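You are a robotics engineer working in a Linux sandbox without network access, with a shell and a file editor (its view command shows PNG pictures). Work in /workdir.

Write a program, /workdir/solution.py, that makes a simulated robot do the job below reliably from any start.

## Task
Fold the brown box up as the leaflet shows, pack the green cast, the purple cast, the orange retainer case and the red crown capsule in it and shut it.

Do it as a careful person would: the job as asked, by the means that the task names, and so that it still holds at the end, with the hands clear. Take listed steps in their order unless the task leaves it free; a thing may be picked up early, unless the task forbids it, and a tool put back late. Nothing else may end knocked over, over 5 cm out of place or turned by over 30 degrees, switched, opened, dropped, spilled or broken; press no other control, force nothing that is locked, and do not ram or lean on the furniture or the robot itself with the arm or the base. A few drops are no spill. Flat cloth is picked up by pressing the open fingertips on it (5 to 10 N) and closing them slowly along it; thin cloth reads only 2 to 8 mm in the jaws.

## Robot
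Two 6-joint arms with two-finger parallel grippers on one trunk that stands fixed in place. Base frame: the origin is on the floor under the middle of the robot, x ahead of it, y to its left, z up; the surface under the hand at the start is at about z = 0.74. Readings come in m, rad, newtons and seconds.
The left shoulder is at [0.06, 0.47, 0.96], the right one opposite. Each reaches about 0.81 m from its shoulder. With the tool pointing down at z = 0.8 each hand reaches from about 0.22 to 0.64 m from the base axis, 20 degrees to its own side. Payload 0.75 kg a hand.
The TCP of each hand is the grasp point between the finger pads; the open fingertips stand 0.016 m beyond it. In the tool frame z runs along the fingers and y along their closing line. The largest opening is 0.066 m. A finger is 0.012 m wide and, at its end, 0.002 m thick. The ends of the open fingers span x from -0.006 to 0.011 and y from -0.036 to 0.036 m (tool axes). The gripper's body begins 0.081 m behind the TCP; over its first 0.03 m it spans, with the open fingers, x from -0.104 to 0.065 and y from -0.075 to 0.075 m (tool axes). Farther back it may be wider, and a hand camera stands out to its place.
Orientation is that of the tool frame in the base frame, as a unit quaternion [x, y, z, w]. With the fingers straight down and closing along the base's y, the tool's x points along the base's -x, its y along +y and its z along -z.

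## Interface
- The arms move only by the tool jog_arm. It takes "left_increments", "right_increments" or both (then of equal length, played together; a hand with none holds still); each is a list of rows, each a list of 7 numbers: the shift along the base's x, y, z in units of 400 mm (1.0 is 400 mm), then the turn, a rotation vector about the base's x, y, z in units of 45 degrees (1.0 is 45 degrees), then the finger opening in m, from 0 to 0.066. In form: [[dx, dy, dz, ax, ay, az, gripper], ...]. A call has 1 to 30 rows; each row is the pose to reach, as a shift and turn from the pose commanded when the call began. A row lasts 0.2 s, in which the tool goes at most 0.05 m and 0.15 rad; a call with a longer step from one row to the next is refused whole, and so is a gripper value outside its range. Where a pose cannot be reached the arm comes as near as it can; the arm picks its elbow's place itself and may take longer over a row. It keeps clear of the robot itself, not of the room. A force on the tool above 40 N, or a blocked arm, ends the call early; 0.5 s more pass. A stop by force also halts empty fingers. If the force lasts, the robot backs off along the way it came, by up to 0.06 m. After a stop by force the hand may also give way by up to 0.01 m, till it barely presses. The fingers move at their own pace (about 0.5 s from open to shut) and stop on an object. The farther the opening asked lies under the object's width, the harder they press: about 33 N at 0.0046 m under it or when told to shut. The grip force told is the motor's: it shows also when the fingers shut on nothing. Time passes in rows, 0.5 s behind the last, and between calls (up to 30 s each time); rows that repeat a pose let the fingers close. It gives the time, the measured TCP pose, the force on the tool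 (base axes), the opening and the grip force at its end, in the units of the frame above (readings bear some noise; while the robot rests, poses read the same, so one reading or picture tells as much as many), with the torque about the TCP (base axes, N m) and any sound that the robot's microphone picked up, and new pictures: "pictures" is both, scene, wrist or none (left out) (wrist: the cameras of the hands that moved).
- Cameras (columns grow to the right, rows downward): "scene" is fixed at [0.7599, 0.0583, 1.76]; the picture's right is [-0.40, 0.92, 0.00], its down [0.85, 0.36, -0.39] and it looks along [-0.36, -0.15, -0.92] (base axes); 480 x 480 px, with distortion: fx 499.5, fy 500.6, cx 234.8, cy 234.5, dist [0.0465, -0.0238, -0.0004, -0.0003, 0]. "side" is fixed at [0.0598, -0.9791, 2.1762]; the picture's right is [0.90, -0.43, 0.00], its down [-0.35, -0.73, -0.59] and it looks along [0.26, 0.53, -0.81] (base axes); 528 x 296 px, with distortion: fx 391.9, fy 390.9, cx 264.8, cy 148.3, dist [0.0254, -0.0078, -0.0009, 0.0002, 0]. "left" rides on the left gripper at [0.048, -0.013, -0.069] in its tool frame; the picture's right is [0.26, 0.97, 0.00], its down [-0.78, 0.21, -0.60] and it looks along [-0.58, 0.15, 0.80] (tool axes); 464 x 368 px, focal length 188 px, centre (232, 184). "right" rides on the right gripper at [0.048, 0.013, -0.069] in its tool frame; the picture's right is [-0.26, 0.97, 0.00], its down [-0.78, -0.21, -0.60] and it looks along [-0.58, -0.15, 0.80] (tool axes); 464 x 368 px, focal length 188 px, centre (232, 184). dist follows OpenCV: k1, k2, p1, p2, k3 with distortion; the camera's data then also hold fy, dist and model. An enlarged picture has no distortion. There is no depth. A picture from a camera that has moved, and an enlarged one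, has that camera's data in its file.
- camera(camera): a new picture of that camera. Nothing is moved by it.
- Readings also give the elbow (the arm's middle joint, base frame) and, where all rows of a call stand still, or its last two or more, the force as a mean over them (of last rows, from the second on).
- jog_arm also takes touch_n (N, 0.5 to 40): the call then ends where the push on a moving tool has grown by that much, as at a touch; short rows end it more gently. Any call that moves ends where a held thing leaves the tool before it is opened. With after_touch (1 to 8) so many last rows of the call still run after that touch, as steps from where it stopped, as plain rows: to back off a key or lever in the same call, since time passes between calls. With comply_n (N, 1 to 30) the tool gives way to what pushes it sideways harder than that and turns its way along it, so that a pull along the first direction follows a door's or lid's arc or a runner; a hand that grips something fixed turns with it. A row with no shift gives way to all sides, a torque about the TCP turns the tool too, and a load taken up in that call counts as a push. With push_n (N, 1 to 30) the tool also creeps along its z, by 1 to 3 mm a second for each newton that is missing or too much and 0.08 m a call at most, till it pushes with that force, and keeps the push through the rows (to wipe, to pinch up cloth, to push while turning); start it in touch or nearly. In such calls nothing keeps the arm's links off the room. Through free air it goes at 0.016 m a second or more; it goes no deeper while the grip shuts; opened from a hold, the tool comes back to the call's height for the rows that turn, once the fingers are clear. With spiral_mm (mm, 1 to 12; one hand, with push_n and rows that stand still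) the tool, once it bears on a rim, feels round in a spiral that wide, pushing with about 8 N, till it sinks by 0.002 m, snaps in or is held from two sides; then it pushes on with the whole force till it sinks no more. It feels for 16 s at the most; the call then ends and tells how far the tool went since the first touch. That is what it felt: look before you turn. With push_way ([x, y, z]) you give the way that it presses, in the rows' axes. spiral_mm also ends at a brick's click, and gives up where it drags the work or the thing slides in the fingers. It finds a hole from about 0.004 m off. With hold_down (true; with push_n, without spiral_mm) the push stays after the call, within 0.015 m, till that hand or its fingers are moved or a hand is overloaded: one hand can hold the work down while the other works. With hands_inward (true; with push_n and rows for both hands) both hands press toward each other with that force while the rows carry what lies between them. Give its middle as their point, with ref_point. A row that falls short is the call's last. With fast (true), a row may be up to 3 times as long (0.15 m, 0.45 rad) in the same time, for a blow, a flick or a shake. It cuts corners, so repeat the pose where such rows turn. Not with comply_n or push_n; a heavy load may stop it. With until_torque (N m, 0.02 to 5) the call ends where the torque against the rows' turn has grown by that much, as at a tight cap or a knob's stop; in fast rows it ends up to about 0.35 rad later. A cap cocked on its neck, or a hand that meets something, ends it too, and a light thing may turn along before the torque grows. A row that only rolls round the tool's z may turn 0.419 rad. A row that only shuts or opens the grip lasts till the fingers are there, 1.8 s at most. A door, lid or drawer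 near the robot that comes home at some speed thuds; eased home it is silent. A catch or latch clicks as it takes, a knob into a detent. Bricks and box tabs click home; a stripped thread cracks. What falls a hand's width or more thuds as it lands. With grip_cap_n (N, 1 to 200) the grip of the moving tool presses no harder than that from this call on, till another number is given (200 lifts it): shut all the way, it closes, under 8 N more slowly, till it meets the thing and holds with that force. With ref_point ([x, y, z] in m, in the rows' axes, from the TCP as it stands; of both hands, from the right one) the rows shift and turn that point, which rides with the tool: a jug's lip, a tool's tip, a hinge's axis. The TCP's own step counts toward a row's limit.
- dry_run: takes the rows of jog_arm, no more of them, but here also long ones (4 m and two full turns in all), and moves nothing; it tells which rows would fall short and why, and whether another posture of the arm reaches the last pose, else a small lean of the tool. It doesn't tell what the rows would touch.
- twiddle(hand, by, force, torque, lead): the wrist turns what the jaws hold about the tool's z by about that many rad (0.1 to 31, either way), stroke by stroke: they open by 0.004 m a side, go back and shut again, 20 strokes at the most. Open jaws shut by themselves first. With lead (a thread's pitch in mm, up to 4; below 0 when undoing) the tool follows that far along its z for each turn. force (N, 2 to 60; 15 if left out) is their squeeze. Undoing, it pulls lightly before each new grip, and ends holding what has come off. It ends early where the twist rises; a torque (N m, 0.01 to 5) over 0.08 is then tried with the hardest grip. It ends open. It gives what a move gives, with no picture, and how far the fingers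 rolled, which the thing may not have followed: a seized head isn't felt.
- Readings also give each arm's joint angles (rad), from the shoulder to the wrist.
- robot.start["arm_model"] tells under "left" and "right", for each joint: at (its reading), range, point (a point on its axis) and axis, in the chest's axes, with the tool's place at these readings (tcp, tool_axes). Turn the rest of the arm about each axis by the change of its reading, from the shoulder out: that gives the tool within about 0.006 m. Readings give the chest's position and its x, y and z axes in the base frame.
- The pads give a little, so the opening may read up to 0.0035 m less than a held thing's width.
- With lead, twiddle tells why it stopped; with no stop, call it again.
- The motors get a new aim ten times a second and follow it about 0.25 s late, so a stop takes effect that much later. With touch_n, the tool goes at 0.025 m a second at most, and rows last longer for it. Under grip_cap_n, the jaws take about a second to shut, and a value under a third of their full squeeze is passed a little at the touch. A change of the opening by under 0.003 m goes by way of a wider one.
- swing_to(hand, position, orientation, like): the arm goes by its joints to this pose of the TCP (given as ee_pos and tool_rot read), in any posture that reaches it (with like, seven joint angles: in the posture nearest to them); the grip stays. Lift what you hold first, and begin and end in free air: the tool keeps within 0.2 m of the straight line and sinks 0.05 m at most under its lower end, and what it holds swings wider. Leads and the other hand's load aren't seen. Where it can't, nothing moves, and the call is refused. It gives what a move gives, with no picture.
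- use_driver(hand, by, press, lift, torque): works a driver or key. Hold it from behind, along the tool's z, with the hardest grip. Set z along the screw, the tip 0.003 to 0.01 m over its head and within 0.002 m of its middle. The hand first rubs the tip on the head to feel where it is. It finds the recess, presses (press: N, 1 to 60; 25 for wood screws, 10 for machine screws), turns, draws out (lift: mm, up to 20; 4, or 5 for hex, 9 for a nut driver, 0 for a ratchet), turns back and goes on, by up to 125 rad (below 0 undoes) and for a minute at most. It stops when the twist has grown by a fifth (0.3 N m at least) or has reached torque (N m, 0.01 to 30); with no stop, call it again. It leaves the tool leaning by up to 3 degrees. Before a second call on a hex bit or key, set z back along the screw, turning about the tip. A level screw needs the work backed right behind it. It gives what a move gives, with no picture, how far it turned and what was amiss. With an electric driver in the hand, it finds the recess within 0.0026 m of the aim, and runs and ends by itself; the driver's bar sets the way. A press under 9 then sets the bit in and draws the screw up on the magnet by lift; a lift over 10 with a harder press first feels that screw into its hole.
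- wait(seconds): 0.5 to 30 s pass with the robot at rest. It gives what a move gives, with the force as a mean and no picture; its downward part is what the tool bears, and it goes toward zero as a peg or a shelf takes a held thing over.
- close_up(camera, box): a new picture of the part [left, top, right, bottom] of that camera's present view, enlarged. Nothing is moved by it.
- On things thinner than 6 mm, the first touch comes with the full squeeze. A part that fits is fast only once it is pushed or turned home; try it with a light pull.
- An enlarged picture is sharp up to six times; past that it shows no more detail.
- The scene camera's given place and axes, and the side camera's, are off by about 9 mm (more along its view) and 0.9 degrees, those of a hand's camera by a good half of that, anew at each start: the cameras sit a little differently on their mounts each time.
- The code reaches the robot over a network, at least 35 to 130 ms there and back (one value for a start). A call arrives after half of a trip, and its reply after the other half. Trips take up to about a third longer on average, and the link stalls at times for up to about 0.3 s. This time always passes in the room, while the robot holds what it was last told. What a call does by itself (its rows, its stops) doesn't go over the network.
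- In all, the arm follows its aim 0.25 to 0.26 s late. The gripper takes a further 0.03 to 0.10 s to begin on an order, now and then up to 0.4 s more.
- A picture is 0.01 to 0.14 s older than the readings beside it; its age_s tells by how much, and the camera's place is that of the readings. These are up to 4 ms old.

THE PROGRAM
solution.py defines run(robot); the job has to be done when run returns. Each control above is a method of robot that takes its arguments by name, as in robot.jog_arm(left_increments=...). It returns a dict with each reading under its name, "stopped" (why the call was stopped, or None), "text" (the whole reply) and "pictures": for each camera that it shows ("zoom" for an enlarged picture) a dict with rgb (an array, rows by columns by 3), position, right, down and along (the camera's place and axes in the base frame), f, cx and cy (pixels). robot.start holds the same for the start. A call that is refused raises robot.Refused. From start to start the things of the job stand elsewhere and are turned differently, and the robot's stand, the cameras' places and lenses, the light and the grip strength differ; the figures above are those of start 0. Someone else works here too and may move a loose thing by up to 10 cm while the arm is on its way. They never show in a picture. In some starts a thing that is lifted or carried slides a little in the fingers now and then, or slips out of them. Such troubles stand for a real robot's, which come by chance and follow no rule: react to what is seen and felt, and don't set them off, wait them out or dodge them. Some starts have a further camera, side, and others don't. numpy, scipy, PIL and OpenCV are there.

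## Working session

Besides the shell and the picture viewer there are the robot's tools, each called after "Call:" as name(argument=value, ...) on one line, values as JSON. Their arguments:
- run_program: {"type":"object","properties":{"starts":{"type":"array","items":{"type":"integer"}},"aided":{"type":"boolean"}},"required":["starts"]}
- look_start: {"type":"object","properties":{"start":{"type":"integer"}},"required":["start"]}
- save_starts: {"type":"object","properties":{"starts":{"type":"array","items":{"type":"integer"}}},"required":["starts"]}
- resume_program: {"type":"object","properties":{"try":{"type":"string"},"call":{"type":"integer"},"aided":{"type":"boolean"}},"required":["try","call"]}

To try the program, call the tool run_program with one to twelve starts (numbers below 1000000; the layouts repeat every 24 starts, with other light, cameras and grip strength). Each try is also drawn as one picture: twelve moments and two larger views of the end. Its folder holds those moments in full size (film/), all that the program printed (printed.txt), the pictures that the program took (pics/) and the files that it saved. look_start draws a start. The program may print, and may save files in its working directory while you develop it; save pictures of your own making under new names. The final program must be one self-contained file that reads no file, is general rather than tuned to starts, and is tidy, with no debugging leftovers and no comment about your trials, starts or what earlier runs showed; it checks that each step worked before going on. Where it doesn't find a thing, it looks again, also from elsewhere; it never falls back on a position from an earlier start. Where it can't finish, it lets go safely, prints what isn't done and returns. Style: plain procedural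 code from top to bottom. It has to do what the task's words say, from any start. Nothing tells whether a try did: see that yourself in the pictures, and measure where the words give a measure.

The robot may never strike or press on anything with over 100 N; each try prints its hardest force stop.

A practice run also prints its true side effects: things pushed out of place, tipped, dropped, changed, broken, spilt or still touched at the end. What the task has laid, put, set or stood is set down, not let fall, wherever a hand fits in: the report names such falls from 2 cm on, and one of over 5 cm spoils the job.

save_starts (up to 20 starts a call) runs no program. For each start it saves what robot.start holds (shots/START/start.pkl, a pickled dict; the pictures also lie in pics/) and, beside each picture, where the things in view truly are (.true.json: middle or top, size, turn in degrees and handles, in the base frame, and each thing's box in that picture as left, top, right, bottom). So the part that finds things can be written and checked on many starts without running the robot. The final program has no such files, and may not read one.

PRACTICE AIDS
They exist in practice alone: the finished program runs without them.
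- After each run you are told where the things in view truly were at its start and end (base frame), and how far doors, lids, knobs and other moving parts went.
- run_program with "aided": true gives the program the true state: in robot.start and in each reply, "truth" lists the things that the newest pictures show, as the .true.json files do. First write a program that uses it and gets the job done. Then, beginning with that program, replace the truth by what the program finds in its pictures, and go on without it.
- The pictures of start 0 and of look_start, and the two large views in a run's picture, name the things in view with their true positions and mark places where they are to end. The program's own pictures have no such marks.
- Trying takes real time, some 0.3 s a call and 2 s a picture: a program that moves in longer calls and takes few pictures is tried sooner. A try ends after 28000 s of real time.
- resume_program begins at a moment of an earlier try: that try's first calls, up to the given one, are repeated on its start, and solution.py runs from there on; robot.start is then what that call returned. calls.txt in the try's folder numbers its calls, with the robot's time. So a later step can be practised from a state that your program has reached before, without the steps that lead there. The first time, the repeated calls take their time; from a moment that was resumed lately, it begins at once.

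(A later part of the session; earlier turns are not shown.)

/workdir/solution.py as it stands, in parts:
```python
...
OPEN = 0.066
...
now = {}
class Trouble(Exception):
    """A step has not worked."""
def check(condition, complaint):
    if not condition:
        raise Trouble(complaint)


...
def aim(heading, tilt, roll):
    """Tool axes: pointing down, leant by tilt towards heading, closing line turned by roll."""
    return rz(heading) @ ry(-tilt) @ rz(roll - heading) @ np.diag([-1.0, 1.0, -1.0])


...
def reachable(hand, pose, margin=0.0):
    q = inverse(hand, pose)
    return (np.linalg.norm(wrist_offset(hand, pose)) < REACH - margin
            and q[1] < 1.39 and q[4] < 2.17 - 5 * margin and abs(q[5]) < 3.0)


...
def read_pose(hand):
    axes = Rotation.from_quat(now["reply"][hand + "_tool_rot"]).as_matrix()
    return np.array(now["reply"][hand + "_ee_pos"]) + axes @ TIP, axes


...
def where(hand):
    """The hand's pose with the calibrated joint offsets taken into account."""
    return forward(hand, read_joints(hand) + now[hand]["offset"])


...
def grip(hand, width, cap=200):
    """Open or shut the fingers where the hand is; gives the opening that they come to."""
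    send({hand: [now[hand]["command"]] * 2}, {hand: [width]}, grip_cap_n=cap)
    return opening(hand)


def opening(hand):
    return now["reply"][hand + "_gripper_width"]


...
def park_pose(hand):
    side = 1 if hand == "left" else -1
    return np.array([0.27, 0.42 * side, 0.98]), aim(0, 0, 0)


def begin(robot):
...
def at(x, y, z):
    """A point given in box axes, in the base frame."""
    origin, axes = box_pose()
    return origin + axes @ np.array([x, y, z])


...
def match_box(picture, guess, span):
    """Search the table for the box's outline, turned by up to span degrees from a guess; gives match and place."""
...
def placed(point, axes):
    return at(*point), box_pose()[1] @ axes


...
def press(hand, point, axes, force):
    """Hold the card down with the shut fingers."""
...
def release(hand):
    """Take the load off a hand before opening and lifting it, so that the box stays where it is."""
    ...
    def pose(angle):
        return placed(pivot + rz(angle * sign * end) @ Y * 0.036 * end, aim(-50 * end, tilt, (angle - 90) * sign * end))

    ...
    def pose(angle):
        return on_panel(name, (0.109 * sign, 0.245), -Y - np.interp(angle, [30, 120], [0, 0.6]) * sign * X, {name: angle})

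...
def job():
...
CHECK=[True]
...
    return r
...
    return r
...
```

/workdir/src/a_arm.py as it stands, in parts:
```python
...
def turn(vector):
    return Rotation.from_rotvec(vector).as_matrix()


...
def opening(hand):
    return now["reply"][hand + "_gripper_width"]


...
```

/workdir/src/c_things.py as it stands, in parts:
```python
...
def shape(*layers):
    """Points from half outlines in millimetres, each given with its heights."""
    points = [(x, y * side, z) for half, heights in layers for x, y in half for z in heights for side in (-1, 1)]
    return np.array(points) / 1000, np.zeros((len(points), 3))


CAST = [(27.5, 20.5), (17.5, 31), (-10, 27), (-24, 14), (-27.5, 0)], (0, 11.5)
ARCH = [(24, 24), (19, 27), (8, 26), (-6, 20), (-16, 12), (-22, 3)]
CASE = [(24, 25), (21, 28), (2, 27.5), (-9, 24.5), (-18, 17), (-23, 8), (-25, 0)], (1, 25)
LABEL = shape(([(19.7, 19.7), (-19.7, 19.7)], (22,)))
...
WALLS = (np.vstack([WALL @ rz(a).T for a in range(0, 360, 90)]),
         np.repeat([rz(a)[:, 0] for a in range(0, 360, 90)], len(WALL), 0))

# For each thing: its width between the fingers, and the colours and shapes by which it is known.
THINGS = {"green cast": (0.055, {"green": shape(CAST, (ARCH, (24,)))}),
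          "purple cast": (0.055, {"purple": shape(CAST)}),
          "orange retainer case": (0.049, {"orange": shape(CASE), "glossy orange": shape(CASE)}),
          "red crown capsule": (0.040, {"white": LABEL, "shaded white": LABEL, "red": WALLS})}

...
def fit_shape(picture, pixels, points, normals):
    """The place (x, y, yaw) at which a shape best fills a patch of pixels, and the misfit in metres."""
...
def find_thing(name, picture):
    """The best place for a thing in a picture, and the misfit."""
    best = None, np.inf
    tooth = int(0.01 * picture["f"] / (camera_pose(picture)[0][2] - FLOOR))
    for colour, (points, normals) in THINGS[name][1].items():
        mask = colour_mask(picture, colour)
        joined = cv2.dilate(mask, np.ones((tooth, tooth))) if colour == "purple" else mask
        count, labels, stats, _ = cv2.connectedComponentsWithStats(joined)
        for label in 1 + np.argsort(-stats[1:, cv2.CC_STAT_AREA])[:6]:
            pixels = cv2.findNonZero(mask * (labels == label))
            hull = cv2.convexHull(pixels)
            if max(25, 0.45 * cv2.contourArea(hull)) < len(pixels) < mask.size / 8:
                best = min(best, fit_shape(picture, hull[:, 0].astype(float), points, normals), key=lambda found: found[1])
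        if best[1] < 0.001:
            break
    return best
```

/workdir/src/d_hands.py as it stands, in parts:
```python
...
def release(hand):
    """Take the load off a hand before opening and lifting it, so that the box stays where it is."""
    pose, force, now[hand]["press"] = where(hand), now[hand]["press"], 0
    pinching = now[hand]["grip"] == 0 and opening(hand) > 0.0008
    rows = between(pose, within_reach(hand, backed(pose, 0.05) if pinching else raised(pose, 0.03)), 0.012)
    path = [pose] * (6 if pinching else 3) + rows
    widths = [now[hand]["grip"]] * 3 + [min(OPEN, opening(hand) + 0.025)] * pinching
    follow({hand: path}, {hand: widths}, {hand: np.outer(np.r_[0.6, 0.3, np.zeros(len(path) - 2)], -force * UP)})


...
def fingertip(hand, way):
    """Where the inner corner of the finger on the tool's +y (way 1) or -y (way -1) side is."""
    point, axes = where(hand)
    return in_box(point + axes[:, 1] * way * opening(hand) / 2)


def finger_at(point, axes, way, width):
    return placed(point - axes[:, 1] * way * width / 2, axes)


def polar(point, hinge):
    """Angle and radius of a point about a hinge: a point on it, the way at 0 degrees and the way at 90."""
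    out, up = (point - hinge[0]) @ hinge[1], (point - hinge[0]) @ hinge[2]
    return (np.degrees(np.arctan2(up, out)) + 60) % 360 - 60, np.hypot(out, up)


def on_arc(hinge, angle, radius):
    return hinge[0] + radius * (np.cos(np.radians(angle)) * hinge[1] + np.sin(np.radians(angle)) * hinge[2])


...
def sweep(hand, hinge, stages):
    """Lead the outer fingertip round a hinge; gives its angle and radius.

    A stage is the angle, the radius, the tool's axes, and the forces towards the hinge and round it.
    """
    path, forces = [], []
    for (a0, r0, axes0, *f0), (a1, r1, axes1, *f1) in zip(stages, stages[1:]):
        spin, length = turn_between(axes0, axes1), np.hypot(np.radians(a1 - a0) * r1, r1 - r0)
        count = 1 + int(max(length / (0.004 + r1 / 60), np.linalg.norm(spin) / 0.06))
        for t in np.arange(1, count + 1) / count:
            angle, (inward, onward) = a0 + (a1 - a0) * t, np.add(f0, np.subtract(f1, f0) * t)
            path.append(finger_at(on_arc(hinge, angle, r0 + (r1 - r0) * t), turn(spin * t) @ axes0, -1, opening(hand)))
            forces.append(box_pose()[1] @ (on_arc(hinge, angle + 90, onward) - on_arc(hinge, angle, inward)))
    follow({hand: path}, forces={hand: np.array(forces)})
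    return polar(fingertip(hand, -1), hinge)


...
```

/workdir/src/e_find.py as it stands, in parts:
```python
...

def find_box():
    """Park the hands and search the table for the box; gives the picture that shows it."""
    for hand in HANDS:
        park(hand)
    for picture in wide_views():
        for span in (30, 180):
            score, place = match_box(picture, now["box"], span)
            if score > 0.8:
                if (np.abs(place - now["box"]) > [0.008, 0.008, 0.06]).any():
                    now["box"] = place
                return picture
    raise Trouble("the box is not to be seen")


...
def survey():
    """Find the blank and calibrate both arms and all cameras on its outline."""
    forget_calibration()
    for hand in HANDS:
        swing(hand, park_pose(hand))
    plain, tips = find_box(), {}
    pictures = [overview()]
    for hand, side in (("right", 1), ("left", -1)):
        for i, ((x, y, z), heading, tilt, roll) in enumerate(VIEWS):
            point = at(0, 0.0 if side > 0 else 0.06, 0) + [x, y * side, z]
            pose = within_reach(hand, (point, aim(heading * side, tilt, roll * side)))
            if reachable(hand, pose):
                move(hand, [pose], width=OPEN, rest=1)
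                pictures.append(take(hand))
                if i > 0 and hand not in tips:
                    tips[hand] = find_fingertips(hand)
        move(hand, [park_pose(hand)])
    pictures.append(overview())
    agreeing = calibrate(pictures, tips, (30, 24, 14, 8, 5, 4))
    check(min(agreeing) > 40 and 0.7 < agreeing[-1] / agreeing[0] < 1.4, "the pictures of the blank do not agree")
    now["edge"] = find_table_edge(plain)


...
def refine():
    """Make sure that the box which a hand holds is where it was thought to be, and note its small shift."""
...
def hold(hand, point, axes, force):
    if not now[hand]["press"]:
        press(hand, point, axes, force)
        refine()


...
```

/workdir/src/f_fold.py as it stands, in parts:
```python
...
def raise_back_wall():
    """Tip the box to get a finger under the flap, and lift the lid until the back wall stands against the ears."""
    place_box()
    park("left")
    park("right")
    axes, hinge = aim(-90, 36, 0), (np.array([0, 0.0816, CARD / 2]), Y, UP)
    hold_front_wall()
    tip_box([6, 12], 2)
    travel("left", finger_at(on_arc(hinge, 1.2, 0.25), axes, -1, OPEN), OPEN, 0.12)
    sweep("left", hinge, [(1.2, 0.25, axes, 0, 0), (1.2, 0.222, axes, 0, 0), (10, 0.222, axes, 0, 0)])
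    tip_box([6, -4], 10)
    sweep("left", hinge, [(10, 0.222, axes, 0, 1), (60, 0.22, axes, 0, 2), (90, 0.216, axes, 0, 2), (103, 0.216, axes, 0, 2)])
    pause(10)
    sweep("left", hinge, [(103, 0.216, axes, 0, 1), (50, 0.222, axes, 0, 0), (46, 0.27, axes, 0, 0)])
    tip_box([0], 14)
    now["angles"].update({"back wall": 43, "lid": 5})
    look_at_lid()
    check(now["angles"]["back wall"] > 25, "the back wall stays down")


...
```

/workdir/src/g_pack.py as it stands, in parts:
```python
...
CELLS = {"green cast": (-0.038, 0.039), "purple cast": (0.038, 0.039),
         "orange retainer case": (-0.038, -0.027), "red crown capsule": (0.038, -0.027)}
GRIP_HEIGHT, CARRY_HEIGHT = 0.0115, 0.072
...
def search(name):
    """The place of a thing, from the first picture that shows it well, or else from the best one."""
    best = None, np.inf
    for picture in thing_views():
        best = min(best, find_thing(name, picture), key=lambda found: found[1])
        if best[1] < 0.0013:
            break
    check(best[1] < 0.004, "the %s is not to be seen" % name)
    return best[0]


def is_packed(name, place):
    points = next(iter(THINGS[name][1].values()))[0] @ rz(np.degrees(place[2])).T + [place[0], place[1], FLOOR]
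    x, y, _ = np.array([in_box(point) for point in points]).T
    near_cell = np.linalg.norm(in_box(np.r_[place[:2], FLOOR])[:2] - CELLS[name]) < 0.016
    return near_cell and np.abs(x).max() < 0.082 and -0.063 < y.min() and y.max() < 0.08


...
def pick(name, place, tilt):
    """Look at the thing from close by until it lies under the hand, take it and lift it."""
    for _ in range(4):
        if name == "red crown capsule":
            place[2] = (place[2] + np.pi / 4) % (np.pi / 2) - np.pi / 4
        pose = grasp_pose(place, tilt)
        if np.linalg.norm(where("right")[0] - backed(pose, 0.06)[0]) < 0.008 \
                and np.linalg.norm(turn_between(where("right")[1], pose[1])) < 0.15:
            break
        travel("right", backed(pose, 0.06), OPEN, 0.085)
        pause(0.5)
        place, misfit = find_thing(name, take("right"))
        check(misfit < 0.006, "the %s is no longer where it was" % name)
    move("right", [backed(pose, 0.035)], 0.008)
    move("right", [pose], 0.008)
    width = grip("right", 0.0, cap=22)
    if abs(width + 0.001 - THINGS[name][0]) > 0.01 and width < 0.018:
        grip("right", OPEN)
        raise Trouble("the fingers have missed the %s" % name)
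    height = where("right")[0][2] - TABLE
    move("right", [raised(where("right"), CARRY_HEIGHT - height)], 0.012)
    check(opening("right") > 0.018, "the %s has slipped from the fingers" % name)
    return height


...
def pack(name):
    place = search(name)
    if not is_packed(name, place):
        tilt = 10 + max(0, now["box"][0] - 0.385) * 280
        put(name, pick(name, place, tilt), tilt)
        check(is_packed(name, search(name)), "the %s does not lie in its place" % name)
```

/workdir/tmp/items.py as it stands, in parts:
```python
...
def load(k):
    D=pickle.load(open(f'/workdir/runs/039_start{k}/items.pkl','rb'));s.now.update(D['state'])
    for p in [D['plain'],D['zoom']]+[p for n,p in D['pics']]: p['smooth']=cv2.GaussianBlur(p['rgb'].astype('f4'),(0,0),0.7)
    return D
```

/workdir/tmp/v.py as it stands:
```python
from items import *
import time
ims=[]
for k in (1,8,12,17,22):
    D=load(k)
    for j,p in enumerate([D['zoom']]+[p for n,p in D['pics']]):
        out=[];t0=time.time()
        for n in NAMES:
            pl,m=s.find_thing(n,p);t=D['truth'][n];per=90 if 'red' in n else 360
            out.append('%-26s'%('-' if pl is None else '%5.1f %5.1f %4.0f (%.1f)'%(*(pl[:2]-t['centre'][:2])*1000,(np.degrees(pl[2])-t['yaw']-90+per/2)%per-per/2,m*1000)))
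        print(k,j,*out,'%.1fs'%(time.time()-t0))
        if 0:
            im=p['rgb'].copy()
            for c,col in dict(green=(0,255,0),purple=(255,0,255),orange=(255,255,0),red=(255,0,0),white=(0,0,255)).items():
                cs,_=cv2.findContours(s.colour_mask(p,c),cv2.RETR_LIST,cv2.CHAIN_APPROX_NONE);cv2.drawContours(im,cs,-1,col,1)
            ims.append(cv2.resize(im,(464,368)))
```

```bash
    move("right", [placed((0, -0.085, 0.09), aim(90, 35, 0)), placed((0, -0.067, 0.085), axes)], 0.012, width=0.024)
    move("right", [placed((0, -0.067, 0.05), axes)], 0.004, force=-10 * UP)
    now["right"]["press"] = 10
    pause(12)
    move("left", [backed(where("left"), 0.05)], 0.012)
    now["angles"].update({"back wall": 90, "lid": 90, "flap": 90})
    look()
    pictures = [overview(), inspect()]
    track(pictures, ("lid",), (10, 5, 3))
    park("right")
E
cat > src/i_run.py <<'E'


# ---------------------------------------------------------------- the job

def job():
    """The steps in their order: what each does, and the call that does it."""
    steps = [("find the blank", survey),
             ("fold up the far side", fold_side, 1), ("fold up the near side", fold_side, -1),
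             ("turn in the far front ear", fold_ear, 1, -1), ("turn in the near front ear", fold_ear, -1, -1),
             ("raise the front wall", raise_front_wall), ("roll the inner wall over", roll_inner_wall),
             ("turn in the far back ear", fold_ear, 1, 1), ("turn in the near back ear", fold_ear, -1, 1),
             ("raise the back wall", raise_back_wall),
             ("fold the far wing", fold_wing, 1), ("fold the near wing", fold_wing, -1), ("fold the flap", fold_flap)]
    return steps + [("pack the " + name, pack, name) for name in CELLS] + [("shut the lid", shut_lid)]


def do(title, step, *arguments):
    """Do a step; where its checks fail, let go, look again and repeat it. Tells whether it is done."""
    for attempt in range(4):
        try:
            if attempt:
                look()
            step(*arguments)
            return True
        except (Trouble, now["robot"].Refused) as trouble:
            print("Trying to %s: %s." % (title, trouble))
    return False


def run(robot):
    begin(robot)
    steps = job()
    while steps and do(*steps[0]):
        steps.pop(0)
    for hand in HANDS:
        try:
            park(hand)
        except (Trouble, robot.Refused) as trouble:
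            print("The %s hand is not parked: %s." % (hand, trouble))
    print("Not done: %s." % ", ".join(step[0] for step in steps) if steps else "The box is packed and shut.")
E
rm src/e_job.py
cat > dev/trace.py <<'E'

DEPTH=[0];TRUTH=[True];LAST={}
def tline(full=False):
    if not TRUTH[0]: return ''
    plain=now['scene']['picture'];px,d=project(plain,camera_pose(plain),at(0,0.02,0));half=int(min(0.33*plain['f']/d[0],240));u,v=np.clip(px[0],half,480-half)
    r=now['robot'].close_up(camera='scene',box=[int(u-half),int(v-half),int(u+half),int(v+half)])
    T={t['name']:t for t in r.get('truth',[])};b=T.get('brown box');out=[]
    if b: out.append('d(%.0f %.0f %.1f)'%(*(np.array(b['centre'][:2])-now['box'][:2])*1000,b['yaw']-np.degrees(now['box'][2]))+(' tilt%.0f'%b['tilt'] if b['tilt']>1 else ''))
    for n,t in T.items():
        if 'now' in t:
            n=short(n);a=t['now']
            if abs(a-LAST.get(n,0))>(0.6 if full and abs(a)>3 else 2.5): out.append('%s=%.0f'%(''.join(w[0] for w in n.split()) if ' ' in n else n,a));LAST[n]=a
        elif n in THINGS:
            c=np.array(t['centre'])
            if n in LAST and np.linalg.norm(c-LAST[n])>0.003: out.append('%s@%s y%.0f t%.0f'%(n[:3],mm(in_box(c)).round().astype(int),t['yaw'],t.get('tilt',0)))
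            if n not in LAST or np.linalg.norm(c-LAST[n])>0.003: LAST[n]=c
    return ' '.join(out)
def fmt(x):
    if isinstance(x,dict): return '' if 'rgb' in x else 'n=%d'%sum(x.values())
    if isinstance(x,(tuple,list,np.ndarray)): return '('+' '.join(fmt(y) for y in x)+')'
    if isinstance(x,(float,np.floating)): return '%.1f'%(x*1000) if abs(x)<0.6 else '%.2f'%x if abs(x)<4 else '%.0f'%x
    return '' if x is None else str(x)
def trace(name,tr=True,extra=None):
    f=globals()[name]
    def g(*a,**k):
        r=f(*a,**k)
        print('  ',name,*[x for x in a if isinstance(x,str)],fmt(r),extra(*a,**k) if extra else '',tline() if tr else '')
        return r
    globals()[name]=g
def hand_state(h,*a,**k): return 'w%.1f'%(opening(h)*1000)
for n in ('sweep','catch_edge','pinch'): trace(n,n!='catch_edge',hand_state)
for n in ('bend','lead','refine','put','pick'): trace(n)
trace('look',True,lambda:fmt(now['box']))
trace('calibrate',False);trace('grip',False);trace('find_angle',False);trace('find_thing',False);trace('match_box',False) if 0 else 0
trace('check_pinch',True,hand_state)
_track=track
def track(p,loose=(),*a):
    r=_track(p,loose,*a)
    if loose or sum(r.values())<120: print('   track',sum(r.values()),{n:(round(now['angles'][n]),r[n]) for n in loose})
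    return r
_match=match_box
def match_box(*a):
    r=_match(*a)
    if r[0]<0.88: print('   match %.2f'%r[0])
    return r
_do=do
def do(title,step,*a):
    print('##',title);r=_do(title,step,*a);print('  =>',r,tline(True))
    if r: mark('%02d'%([s[0] for s in job()].index(title)+1))
    return r
E
cat > mk.sh <<'E'
#!/bin/bash
# usage: mk.sh exp.py [state.pkl ...]
cd /workdir; e=$1; shift; cat src/*.py dev/dev.py dev/check.py dev/trace.py > solution.py
echo "BLOBS=[" >> solution.py; for f in "$@"; do echo "'$(base64 -w0 $f)'," >> solution.py; done; echo "]" >> solution.py
cat $e dev/tail.py >> solution.py; python3 -m py_compile solution.py
E
echo "CHECK[0]=False" > tmp/e.py; ./mk.sh tmp/e.py; python3 -m pyflakes solution.py 2>&1 | head; grep -n "grip=" src/*.py
```

```text
python3.13: No module named pyflakes
```

```bash
cd /workdir && python3 - <<'E'
def sub(f,*pairs):
    t=open(f).read()
    for a,b in pairs:
        assert a in t,(f,a);t=t.replace(a,b)
    open(f,'w').write(t)
sub('src/e_find.py',('''def find_box():''','def find_box(span=45):'),('''        for span in (30, 180):
            score, place = match_box(picture, now["box"], span)
            if score > 0.8:
                if (np.abs(place - now["box"]) > [0.008, 0.008, 0.06]).any():
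                    now["box"] = place
                return picture
''','''        score, place = match_box(picture, now["box"], span)
        if score > 0.68:
            if (np.abs(place - now["box"]) > [0.008, 0.008, 0.06]).any():
                now["box"] = place
            return picture
'''),('find_box(), {}','find_box(180), {}'),
('''    if not now[hand]["press"]:
        press(hand, point, axes, force)
        refine()
''','''    if now[hand]["press"] and np.linalg.norm(where(hand)[0] - at(*point)) > 0.02:
        release(hand)
    if not now[hand]["press"]:
        press(hand, point, axes, force)
        refine()
'''))
sub('src/c_things.py',('''            pixels = cv2.findNonZero(mask * (labels == label))
            hull = cv2.convexHull(pixels)
            if max(25, 0.45 * cv2.contourArea(hull)) < len(pixels) < mask.size / 8:
                best = min(best, fit_shape(picture, hull[:, 0].astype(float), points, normals), key=lambda found: found[1])
''','''            patch = (labels == label).astype("u1")
            rim = cv2.findContours(patch, cv2.RETR_EXTERNAL, cv2.CHAIN_APPROX_SIMPLE)[0][0]
            least = max(25, (0.4 if colour == "red" else 0.75) * cv2.contourArea(cv2.convexHull(rim)))
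            if least < cv2.contourArea(rim) < mask.size / 6:
                hull = cv2.convexHull(cv2.findNonZero(mask * patch))[:, 0].astype(float)
                best = min(best, fit_shape(picture, hull, points, normals), key=lambda found: found[1])
'''),('''# For each thing: its width between the fingers, and the colours and shapes by which it is known.
THINGS = {"green cast": (0.055, {"green": shape(CAST, (ARCH, (24,)))}),
          "purple cast": (0.055, {"purple": shape(CAST)}),
          "orange retainer case": (0.049, {"orange": shape(CASE), "glossy orange": shape(CASE)}),
          "red crown capsule": (0.040, {"white": LABEL, "shaded white": LABEL, "red": WALLS})}''','''# The colours and shapes by which each thing is known.
THINGS = {"green cast": {"green": shape(CAST, (ARCH, (24,)))},
          "purple cast": {"purple": shape(CAST)},
          "orange retainer case": {"orange": shape(CASE), "glossy orange": shape(CASE)},
          "red crown capsule": {"white": LABEL, "shaded white": LABEL, "red": WALLS}}'''),('THINGS[name][1]','THINGS[name]'))
sub('src/g_pack.py',('THINGS[name][1]','THINGS[name]'),('''    width = grip("right", 0.0, cap=22)
    if abs(width + 0.001 - THINGS[name][0]) > 0.01 and width < 0.018:
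        grip("right", OPEN)
        raise Trouble("the fingers have missed the %s" % name)
''','''    check(grip("right", 0.0, cap=22) > 0.018, "the fingers have missed the %s" % name)
'''),('''        put(name, pick''','''        check(reachable("right", placed((*CELLS[name], GRIP_HEIGHT), aim(90, tilt, 90))), "the box stands too far off")
        put(name, pick'''))
E
./mk.sh tmp/e.py; cd tmp; python3 v.py | cut -c1-120 | awk 'NR%5==1||NR%5==4'; cd ..
cat > dev/fake.py <<'E'
# offline kinematic run of the whole job: python3 dev/fake.py edge [first step]
import sys,pickle,numpy as np
sys.path.insert(0,'/workdir')
import solution as s
from scipy.spatial.transform import Rotation
class Rb:
    start=pickle.load(open('/workdir/shots/1/start.pkl','rb'));Refused=KeyboardInterrupt
    def wait(**k): return now['reply']
s.begin(Rb);now=s.now;now['reply']=dict(Rb.start,text='click click');s.CHECK[0]=True;s.TRUTH[0]=False
def put(h,pose,w):
    now['reply'][h+'_tool_rot']=Rotation.from_matrix(pose[1]).as_quat();now['reply'][h+'_ee_pos']=pose[0]-pose[1]@s.TIP;now['reply'][h+'_gripper_width']=w;now[h]['grip']=w
def f(paths,grips=None,forces=None,rest=0,**o):
    for h,p in paths.items(): put(h,p[-1],np.atleast_1d((grips or {}).get(h,now[h]['grip']))[-1])
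    return True
s._follow=f
for h in s.HANDS: now[h]["sure"]=True
s.track=lambda *a,**k:{n:99 for n in s.PANELS}
s.match_box=lambda *a:(1,now['box']);s.find_angle=lambda *a:90
s.check=s.ease=s.truth=s.overview=s.close_view=s.show=s.mark=s.grip=lambda *a,**k:1
s.take=lambda c,*a:{'camera':c}
s.find_thing=lambda n,p:(np.array([0.45,-0.3,0.05]),0.0005)
for h in s.HANDS: put(h,s.park_pose(h),s.OPEN)
now['edge']=float(sys.argv[1]);now['box']=np.array([0.4,0,0.1])
for st in s.job()[1:]: s.do(*st)
E
python3 dev/fake.py 0.33 2>&1 | grep -E '!!|Error|Trouble|line|##' | cut -c1-190
```

```text
   find_thing green cast ((369.7 -229.3 59.4) 0.6)  
   find_thing red crown capsule ((375.6 -317.3 6) 0.4)  
   find_thing green cast ((368.0 -228.7 68.7) 0.5)  
   find_thing red crown capsule ((373.9 -317.6 5) 0.5)  
   find_thing green cast ( inf)  
   find_thing red crown capsule ((0.64 -140.3 2.13) 6.1)  
   find_thing green cast ( inf)  
   find_thing red crown capsule ((0.63 -49.7 5) 6.0)  
   find_thing green cast ((367.2 -227.0 69.4) 0.3)  
   find_thing red crown capsule ((373.3 -317.6 5) 0.7)  
   find_thing green cast ((342.8 -218.4 6) 0.8)  
   find_thing red crown capsule ((341.6 -306.3 3.12) 0.5)  
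   find_thing green cast ((339.0 -217.0 -12.9) 0.7)  
   find_thing red crown capsule ((338.3 -307.3 -27.5) 1.0)  
   find_thing green cast ( inf)  
   find_thing red crown capsule ((383.8 -352.9 0.98) 4.3)  
   find_thing green cast ( inf)  
   find_thing red crown capsule ((598.0 -43.1 3.89) 5.1)  
   find_thing green cast ((338.5 -214.6 6) 0.4)  
   find_thing red crown capsule ((338.2 -305.9 3.11) 0.3)  
   find_thing green cast ((362.8 -224.5 -110.5) 0.2)  
   find_thing red crown capsule ((354.3 -312.9 -112.9) 0.4)  
   find_thing green cast ((364.1 -224.3 -125.0) 0.5)  
   find_thing red crown capsule ((354.8 -312.7 -120.0) 0.5)  
   find_thing green cast ( inf)  
   find_thing red crown capsule ((564.8 -423.2 6) 4.8)  
   find_thing green cast ( inf)  
   find_thing red crown capsule ((370.1 -325.4 0.97) 10.7)  
   find_thing green cast ((364.4 -222.6 -108.4) 0.5)  
   find_thing red crown capsule ((354.9 -313.1 3.01) 0.7)  
   find_thing green cast ((272.9 -292.8 -11.7) 0.5)  
   find_thing red crown capsule ((274.5 -380.8 3.15) 0.5)  
   find_thing green cast ((272.0 -292.8 6) 0.6)  
   find_thing red crown capsule ((273.1 -381.6 -7.6) 2.8)  
   find_thing green cast ( inf)  
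   find_thing red crown capsule ((300.8 -466.2 3.88) 4.1)  
   find_thing green cast ( inf)  
   find_thing red crown capsule ((369.8 -468.7 1.20) 4.2)  
   find_thing green cast ((271.8 -291.1 6) 0.5)  
   find_thing red crown capsule ((272.9 -382.0 5) 0.4)  
   find_thing green cast ((443.9 -231.9 -15.6) 0.4)  
   find_thing red crown capsule ((444.6 -321.2 -12.2) 0.3)  
   find_thing green cast ((443.2 -231.9 6) 0.4)  
   find_thing red crown capsule ((443.6 -320.8 5) 1.3)  
   find_thing green cast ( inf)  
   find_thing red crown capsule ((0.74 -121.0 547.3) 3.7)  
   find_thing green cast ( inf)  
   find_thing red crown capsule ((564.0 -421.2 3.67) 3.8)  
   find_thing green cast ((443.3 -229.7 6) 0.4)  
   find_thing red crown capsule ((443.8 -320.3 3.11) 0.4)  
## fold up the far side
  File "/workdir/dev/fake.py", line 24, in <module>
  File "/workdir/solution.py", line 1534, in do
    print('##',title);r=_do(title,step,*a);print('  =>',r,tline(True))
  File "/workdir/solution.py", line 1374, in do
  File "/workdir/solution.py", line 1055, in fold_side
  File "/workdir/solution.py", line 976, in place_blank
  File "/workdir/solution.py", line 769, in drag
  File "/workdir/solution.py", line 730, in release
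TypeError: can't multiply sequence by non-int of type 'numpy.bool'
```

```bash
cd /workdir && sed -i 's/widths = \[now\[hand\]\["grip"\]\] \* 3 + \[min(OPEN, opening(hand) + 0.025)\] \* pinching/widths = [now[hand]["grip"]] * 3 + [min(OPEN, opening(hand) + 0.025) if pinching else now[hand]["grip"]]/' src/d_hands.py && sed -i 's/best\[1\] < 0.004/best[1] < 0.003/; s/misfit < 0.006/misfit < 0.0035/' src/g_pack.py && ./mk.sh tmp/e.py && for e in 0.33 0.2; do python3 dev/fake.py $e 2>&1 | grep -E '!!|Error|Trouble|line' | cut -c1-190 | awk '!s[$0]++'; echo; done
```

```text
  !! right pinch<g<place_box reach 0.545 pitch 1.14 roll 0.82 lift 1.10 finger/front wall -0 finger/wall top -0 finger/inner wall -1
  !! right move<place_box<fold_ear reach 0.545 pitch 1.14 roll 0.87 lift 1.10 finger/front wall -0 finger/wall top -0 finger/inner wall -1
  !! right pinch<g<hold_front_wall reach 0.503 pitch 1.00 roll 0.87 lift 0.96 finger/front wall -0 finger/wall top -0 finger/inner wall -1
  !! right move<tip_box<hold_front_wall reach 0.503 pitch 1.00 roll 0.87 lift 0.96 finger/front wall -0 finger/wall top -0 finger/inner wall -1
  !! right move<tip_box<raise_back_wall reach 0.494 pitch 0.93 roll 0.83 lift 0.94 finger/front wall -0 finger/wall top -1 finger/inner wall 0
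  !! left travel<raise_back_wall<do reach 0.381 pitch 1.37 roll 0.82 lift 0.84 finger/table -16
  !! left sweep<g<raise_back_wall reach 0.378 pitch 0.81 roll 0.82 lift 0.84 finger/table -16
  !! right move<tip_box<raise_back_wall reach 0.515 pitch 1.09 roll 0.91 lift 1.00 finger/front wall -0 finger/wall top -1 finger/inner wall -1
  !! right move<tip_box<raise_back_wall reach 0.509 pitch 1.04 roll 0.89 lift 0.98 finger/front wall -0 finger/wall top -1 finger/inner wall -1
  !! left pinch<g<fold_wing reach 0.505 pitch 1.05 roll 0.14 lift 0.87 finger/lid 3 finger/far wing 2
  !! left fold_wing<do<do reach 0.535 pitch 1.22 roll 2.38 lift 0.90 rail/flap -1 finger/lid -1 finger/flap -1 finger/far wing 2
  !! left fold_wing<do<do reach 0.522 pitch 1.11 roll 2.06 lift 0.81 rail/flap 3 finger/lid -1 finger/flap -1
  !! left pinch<g<fold_wing reach 0.304 pitch 0.70 roll 0.46 lift 0.34 finger/lid 3
  !! left fold_wing<do<do reach 0.455 pitch 1.35 roll 2.73 lift 0.69 rail/flap 0 finger/lid -1 finger/flap -1
  !! left fold_wing<do<do reach 0.455 pitch 1.33 roll 2.67 lift 0.67 rail/flap 2 finger/lid -1 finger/flap -1
  !! left pinch<g<fold_flap reach 0.400 pitch 0.95 roll 0.28 lift 0.49 finger/flap 2
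  !! left fold_flap<do<do reach 0.534 pitch 1.73 roll 0.86 lift 0.99 finger/lid -1 finger/flap -1
  !! left fold_flap<do<do reach 0.531 pitch 1.70 roll 0.85 lift 0.96 finger/lid 0 finger/flap -1
  !! right release<park<fold_flap reach 0.505 pitch 1.06 roll 0.87 lift 0.96 finger/front wall -0 finger/wall top -0 finger/inner wall -1
  !! right move<pick<g reach 0.409 pitch 0.77 roll 1.65 lift 0.75 finger/tray 3
  !! left shut_lid<do<do reach 0.480 pitch 0.97 roll 0.68 lift 0.89 finger/lid -1 finger/flap -1
  !! left shut_lid<do<do reach 0.486 pitch 0.71 roll 0.24 lift 0.90 finger/lid -1
  !! right shut_lid<do<do reach 0.405 pitch 0.64 roll 0.45 lift 0.74 finger/flap 1
  !! right shut_lid<do<do reach 0.403 pitch 0.63 roll 0.52 lift 0.78 finger/flap -1
  !! right move<shut_lid<do reach 0.401 pitch 0.65 roll 0.50 lift 0.76 finger/flap -1
  !! right move<shut_lid<do reach 0.494 pitch 1.00 roll 0.79 lift 0.86 finger/lid -1 finger/flap -1

  !! right pinch<g<place_box reach 0.537 pitch 1.11 roll 0.84 lift 1.07 finger/front wall -0 finger/wall top -0 finger/inner wall -1
  !! right move<place_box<fold_ear reach 0.537 pitch 1.11 roll 0.90 lift 1.07 finger/front wall -0 finger/wall top -0 finger/inner wall -1
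  !! right pinch<g<hold_front_wall reach 0.489 pitch 0.96 roll 0.90 lift 0.92 finger/front wall -0 finger/wall top -0 finger/inner wall -1
  !! right move<tip_box<hold_front_wall reach 0.489 pitch 0.96 roll 0.90 lift 0.92 finger/front wall -0 finger/wall top -0 finger/inner wall -1
  !! right move<tip_box<raise_back_wall reach 0.481 pitch 0.89 roll 0.86 lift 0.90 finger/front wall -0 finger/wall top -1 finger/inner wall 0
  !! left travel<raise_back_wall<do reach 0.361 pitch 1.37 roll 0.88 lift 0.81 finger/table -16
  !! left sweep<g<raise_back_wall reach 0.359 pitch 0.78 roll 0.88 lift 0.81 finger/table -16
  !! right move<tip_box<raise_back_wall reach 0.501 pitch 1.05 roll 0.94 lift 0.96 finger/front wall -0 finger/wall top -1 finger/inner wall -1
  !! right move<tip_box<raise_back_wall reach 0.495 pitch 1.00 roll 0.92 lift 0.94 finger/front wall -0 finger/wall top -1 finger/inner wall -1
  !! left pinch<g<fold_wing reach 0.487 pitch 1.00 roll 0.18 lift 0.81 finger/lid 3 finger/far wing 2
  !! left fold_wing<do<do reach 0.517 pitch 1.16 roll 2.34 lift 0.84 rail/flap -1 finger/lid -1 finger/flap -1 finger/far wing 2
  !! left fold_wing<do<do reach 0.505 pitch 1.07 roll 2.01 lift 0.75 rail/flap 3 finger/lid -1 finger/flap -1
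  !! left pinch<g<fold_wing reach 0.288 pitch 0.67 roll 0.47 lift 0.30 finger/lid 3
  !! left fold_wing<do<do reach 0.438 pitch 1.31 roll 2.72 lift 0.64 rail/flap 0 finger/lid -1 finger/flap -1
  !! left fold_wing<do<do reach 0.438 pitch 1.29 roll 2.67 lift 0.62 rail/flap 2 finger/lid -1 finger/flap -1
  !! left pinch<g<fold_flap reach 0.382 pitch 0.92 roll 0.30 lift 0.44 finger/flap 2
  !! left fold_flap<do<do reach 0.521 pitch 1.71 roll 0.90 lift 0.95 finger/lid -1 finger/flap -1
  !! left fold_flap<do<do reach 0.518 pitch 1.68 roll 0.89 lift 0.91 finger/lid 0 finger/flap -1
  !! right release<park<fold_flap reach 0.491 pitch 1.02 roll 0.90 lift 0.92 finger/front wall -0 finger/wall top -0 finger/inner wall -1
  !! left shut_lid<do<do reach 0.466 pitch 0.95 roll 0.72 lift 0.85 finger/lid -1 finger/flap -1
  !! left shut_lid<do<do reach 0.472 pitch 0.66 roll 0.23 lift 0.86 finger/lid -1
  !! right shut_lid<do<do reach 0.389 pitch 0.61 roll 0.51 lift 0.70 finger/flap 1
  !! right shut_lid<do<do reach 0.387 pitch 0.60 roll 0.58 lift 0.74 finger/flap -1
  !! right move<shut_lid<do reach 0.384 pitch 0.62 roll 0.56 lift 0.72 finger/flap -1
  !! right move<shut_lid<do reach 0.481 pitch 0.96 roll 0.82 lift 0.82 finger/lid -1 finger/flap -1
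```

```bash
cd /workdir && cat > dev/sub.py <<'E'
def sub(f,*pairs):
    f='/workdir/'+f;t=open(f).read()
    for a,b in pairs:
        assert a in t,(f,a);t=t.replace(a,b)
    open(f,'w').write(t)
E
PYTHONPATH=dev python3 - <<'E'
from sub import sub
sub('src/d_hands.py',('''    path, forces = [], []
    for (a0''','''    path, forces, way = [], [], np.sign(stages[0][2][:, 1] @ hinge[1])
    for (a0'''),('turn(spin * t) @ axes0, -1, opening(hand)))','turn(spin * t) @ axes0, way, opening(hand)))'),('''np.array(forces)})
    return polar(fingertip(hand, -1), hinge)''','''np.array(forces)})
    return polar(fingertip(hand, way), hinge)'''))
sub('src/f_fold.py',('finger_at(on_arc(hinge, 1.2, 0.25), axes, -1, OPEN)','finger_at(on_arc(hinge, 1.2, 0.25), axes, 1, OPEN)'))
E
./mk.sh tmp/e.py; python3 dev/fake.py 0.3 2>&1 | grep -E 'table|Error|Trouble|line'
```

```text
(no output)
```

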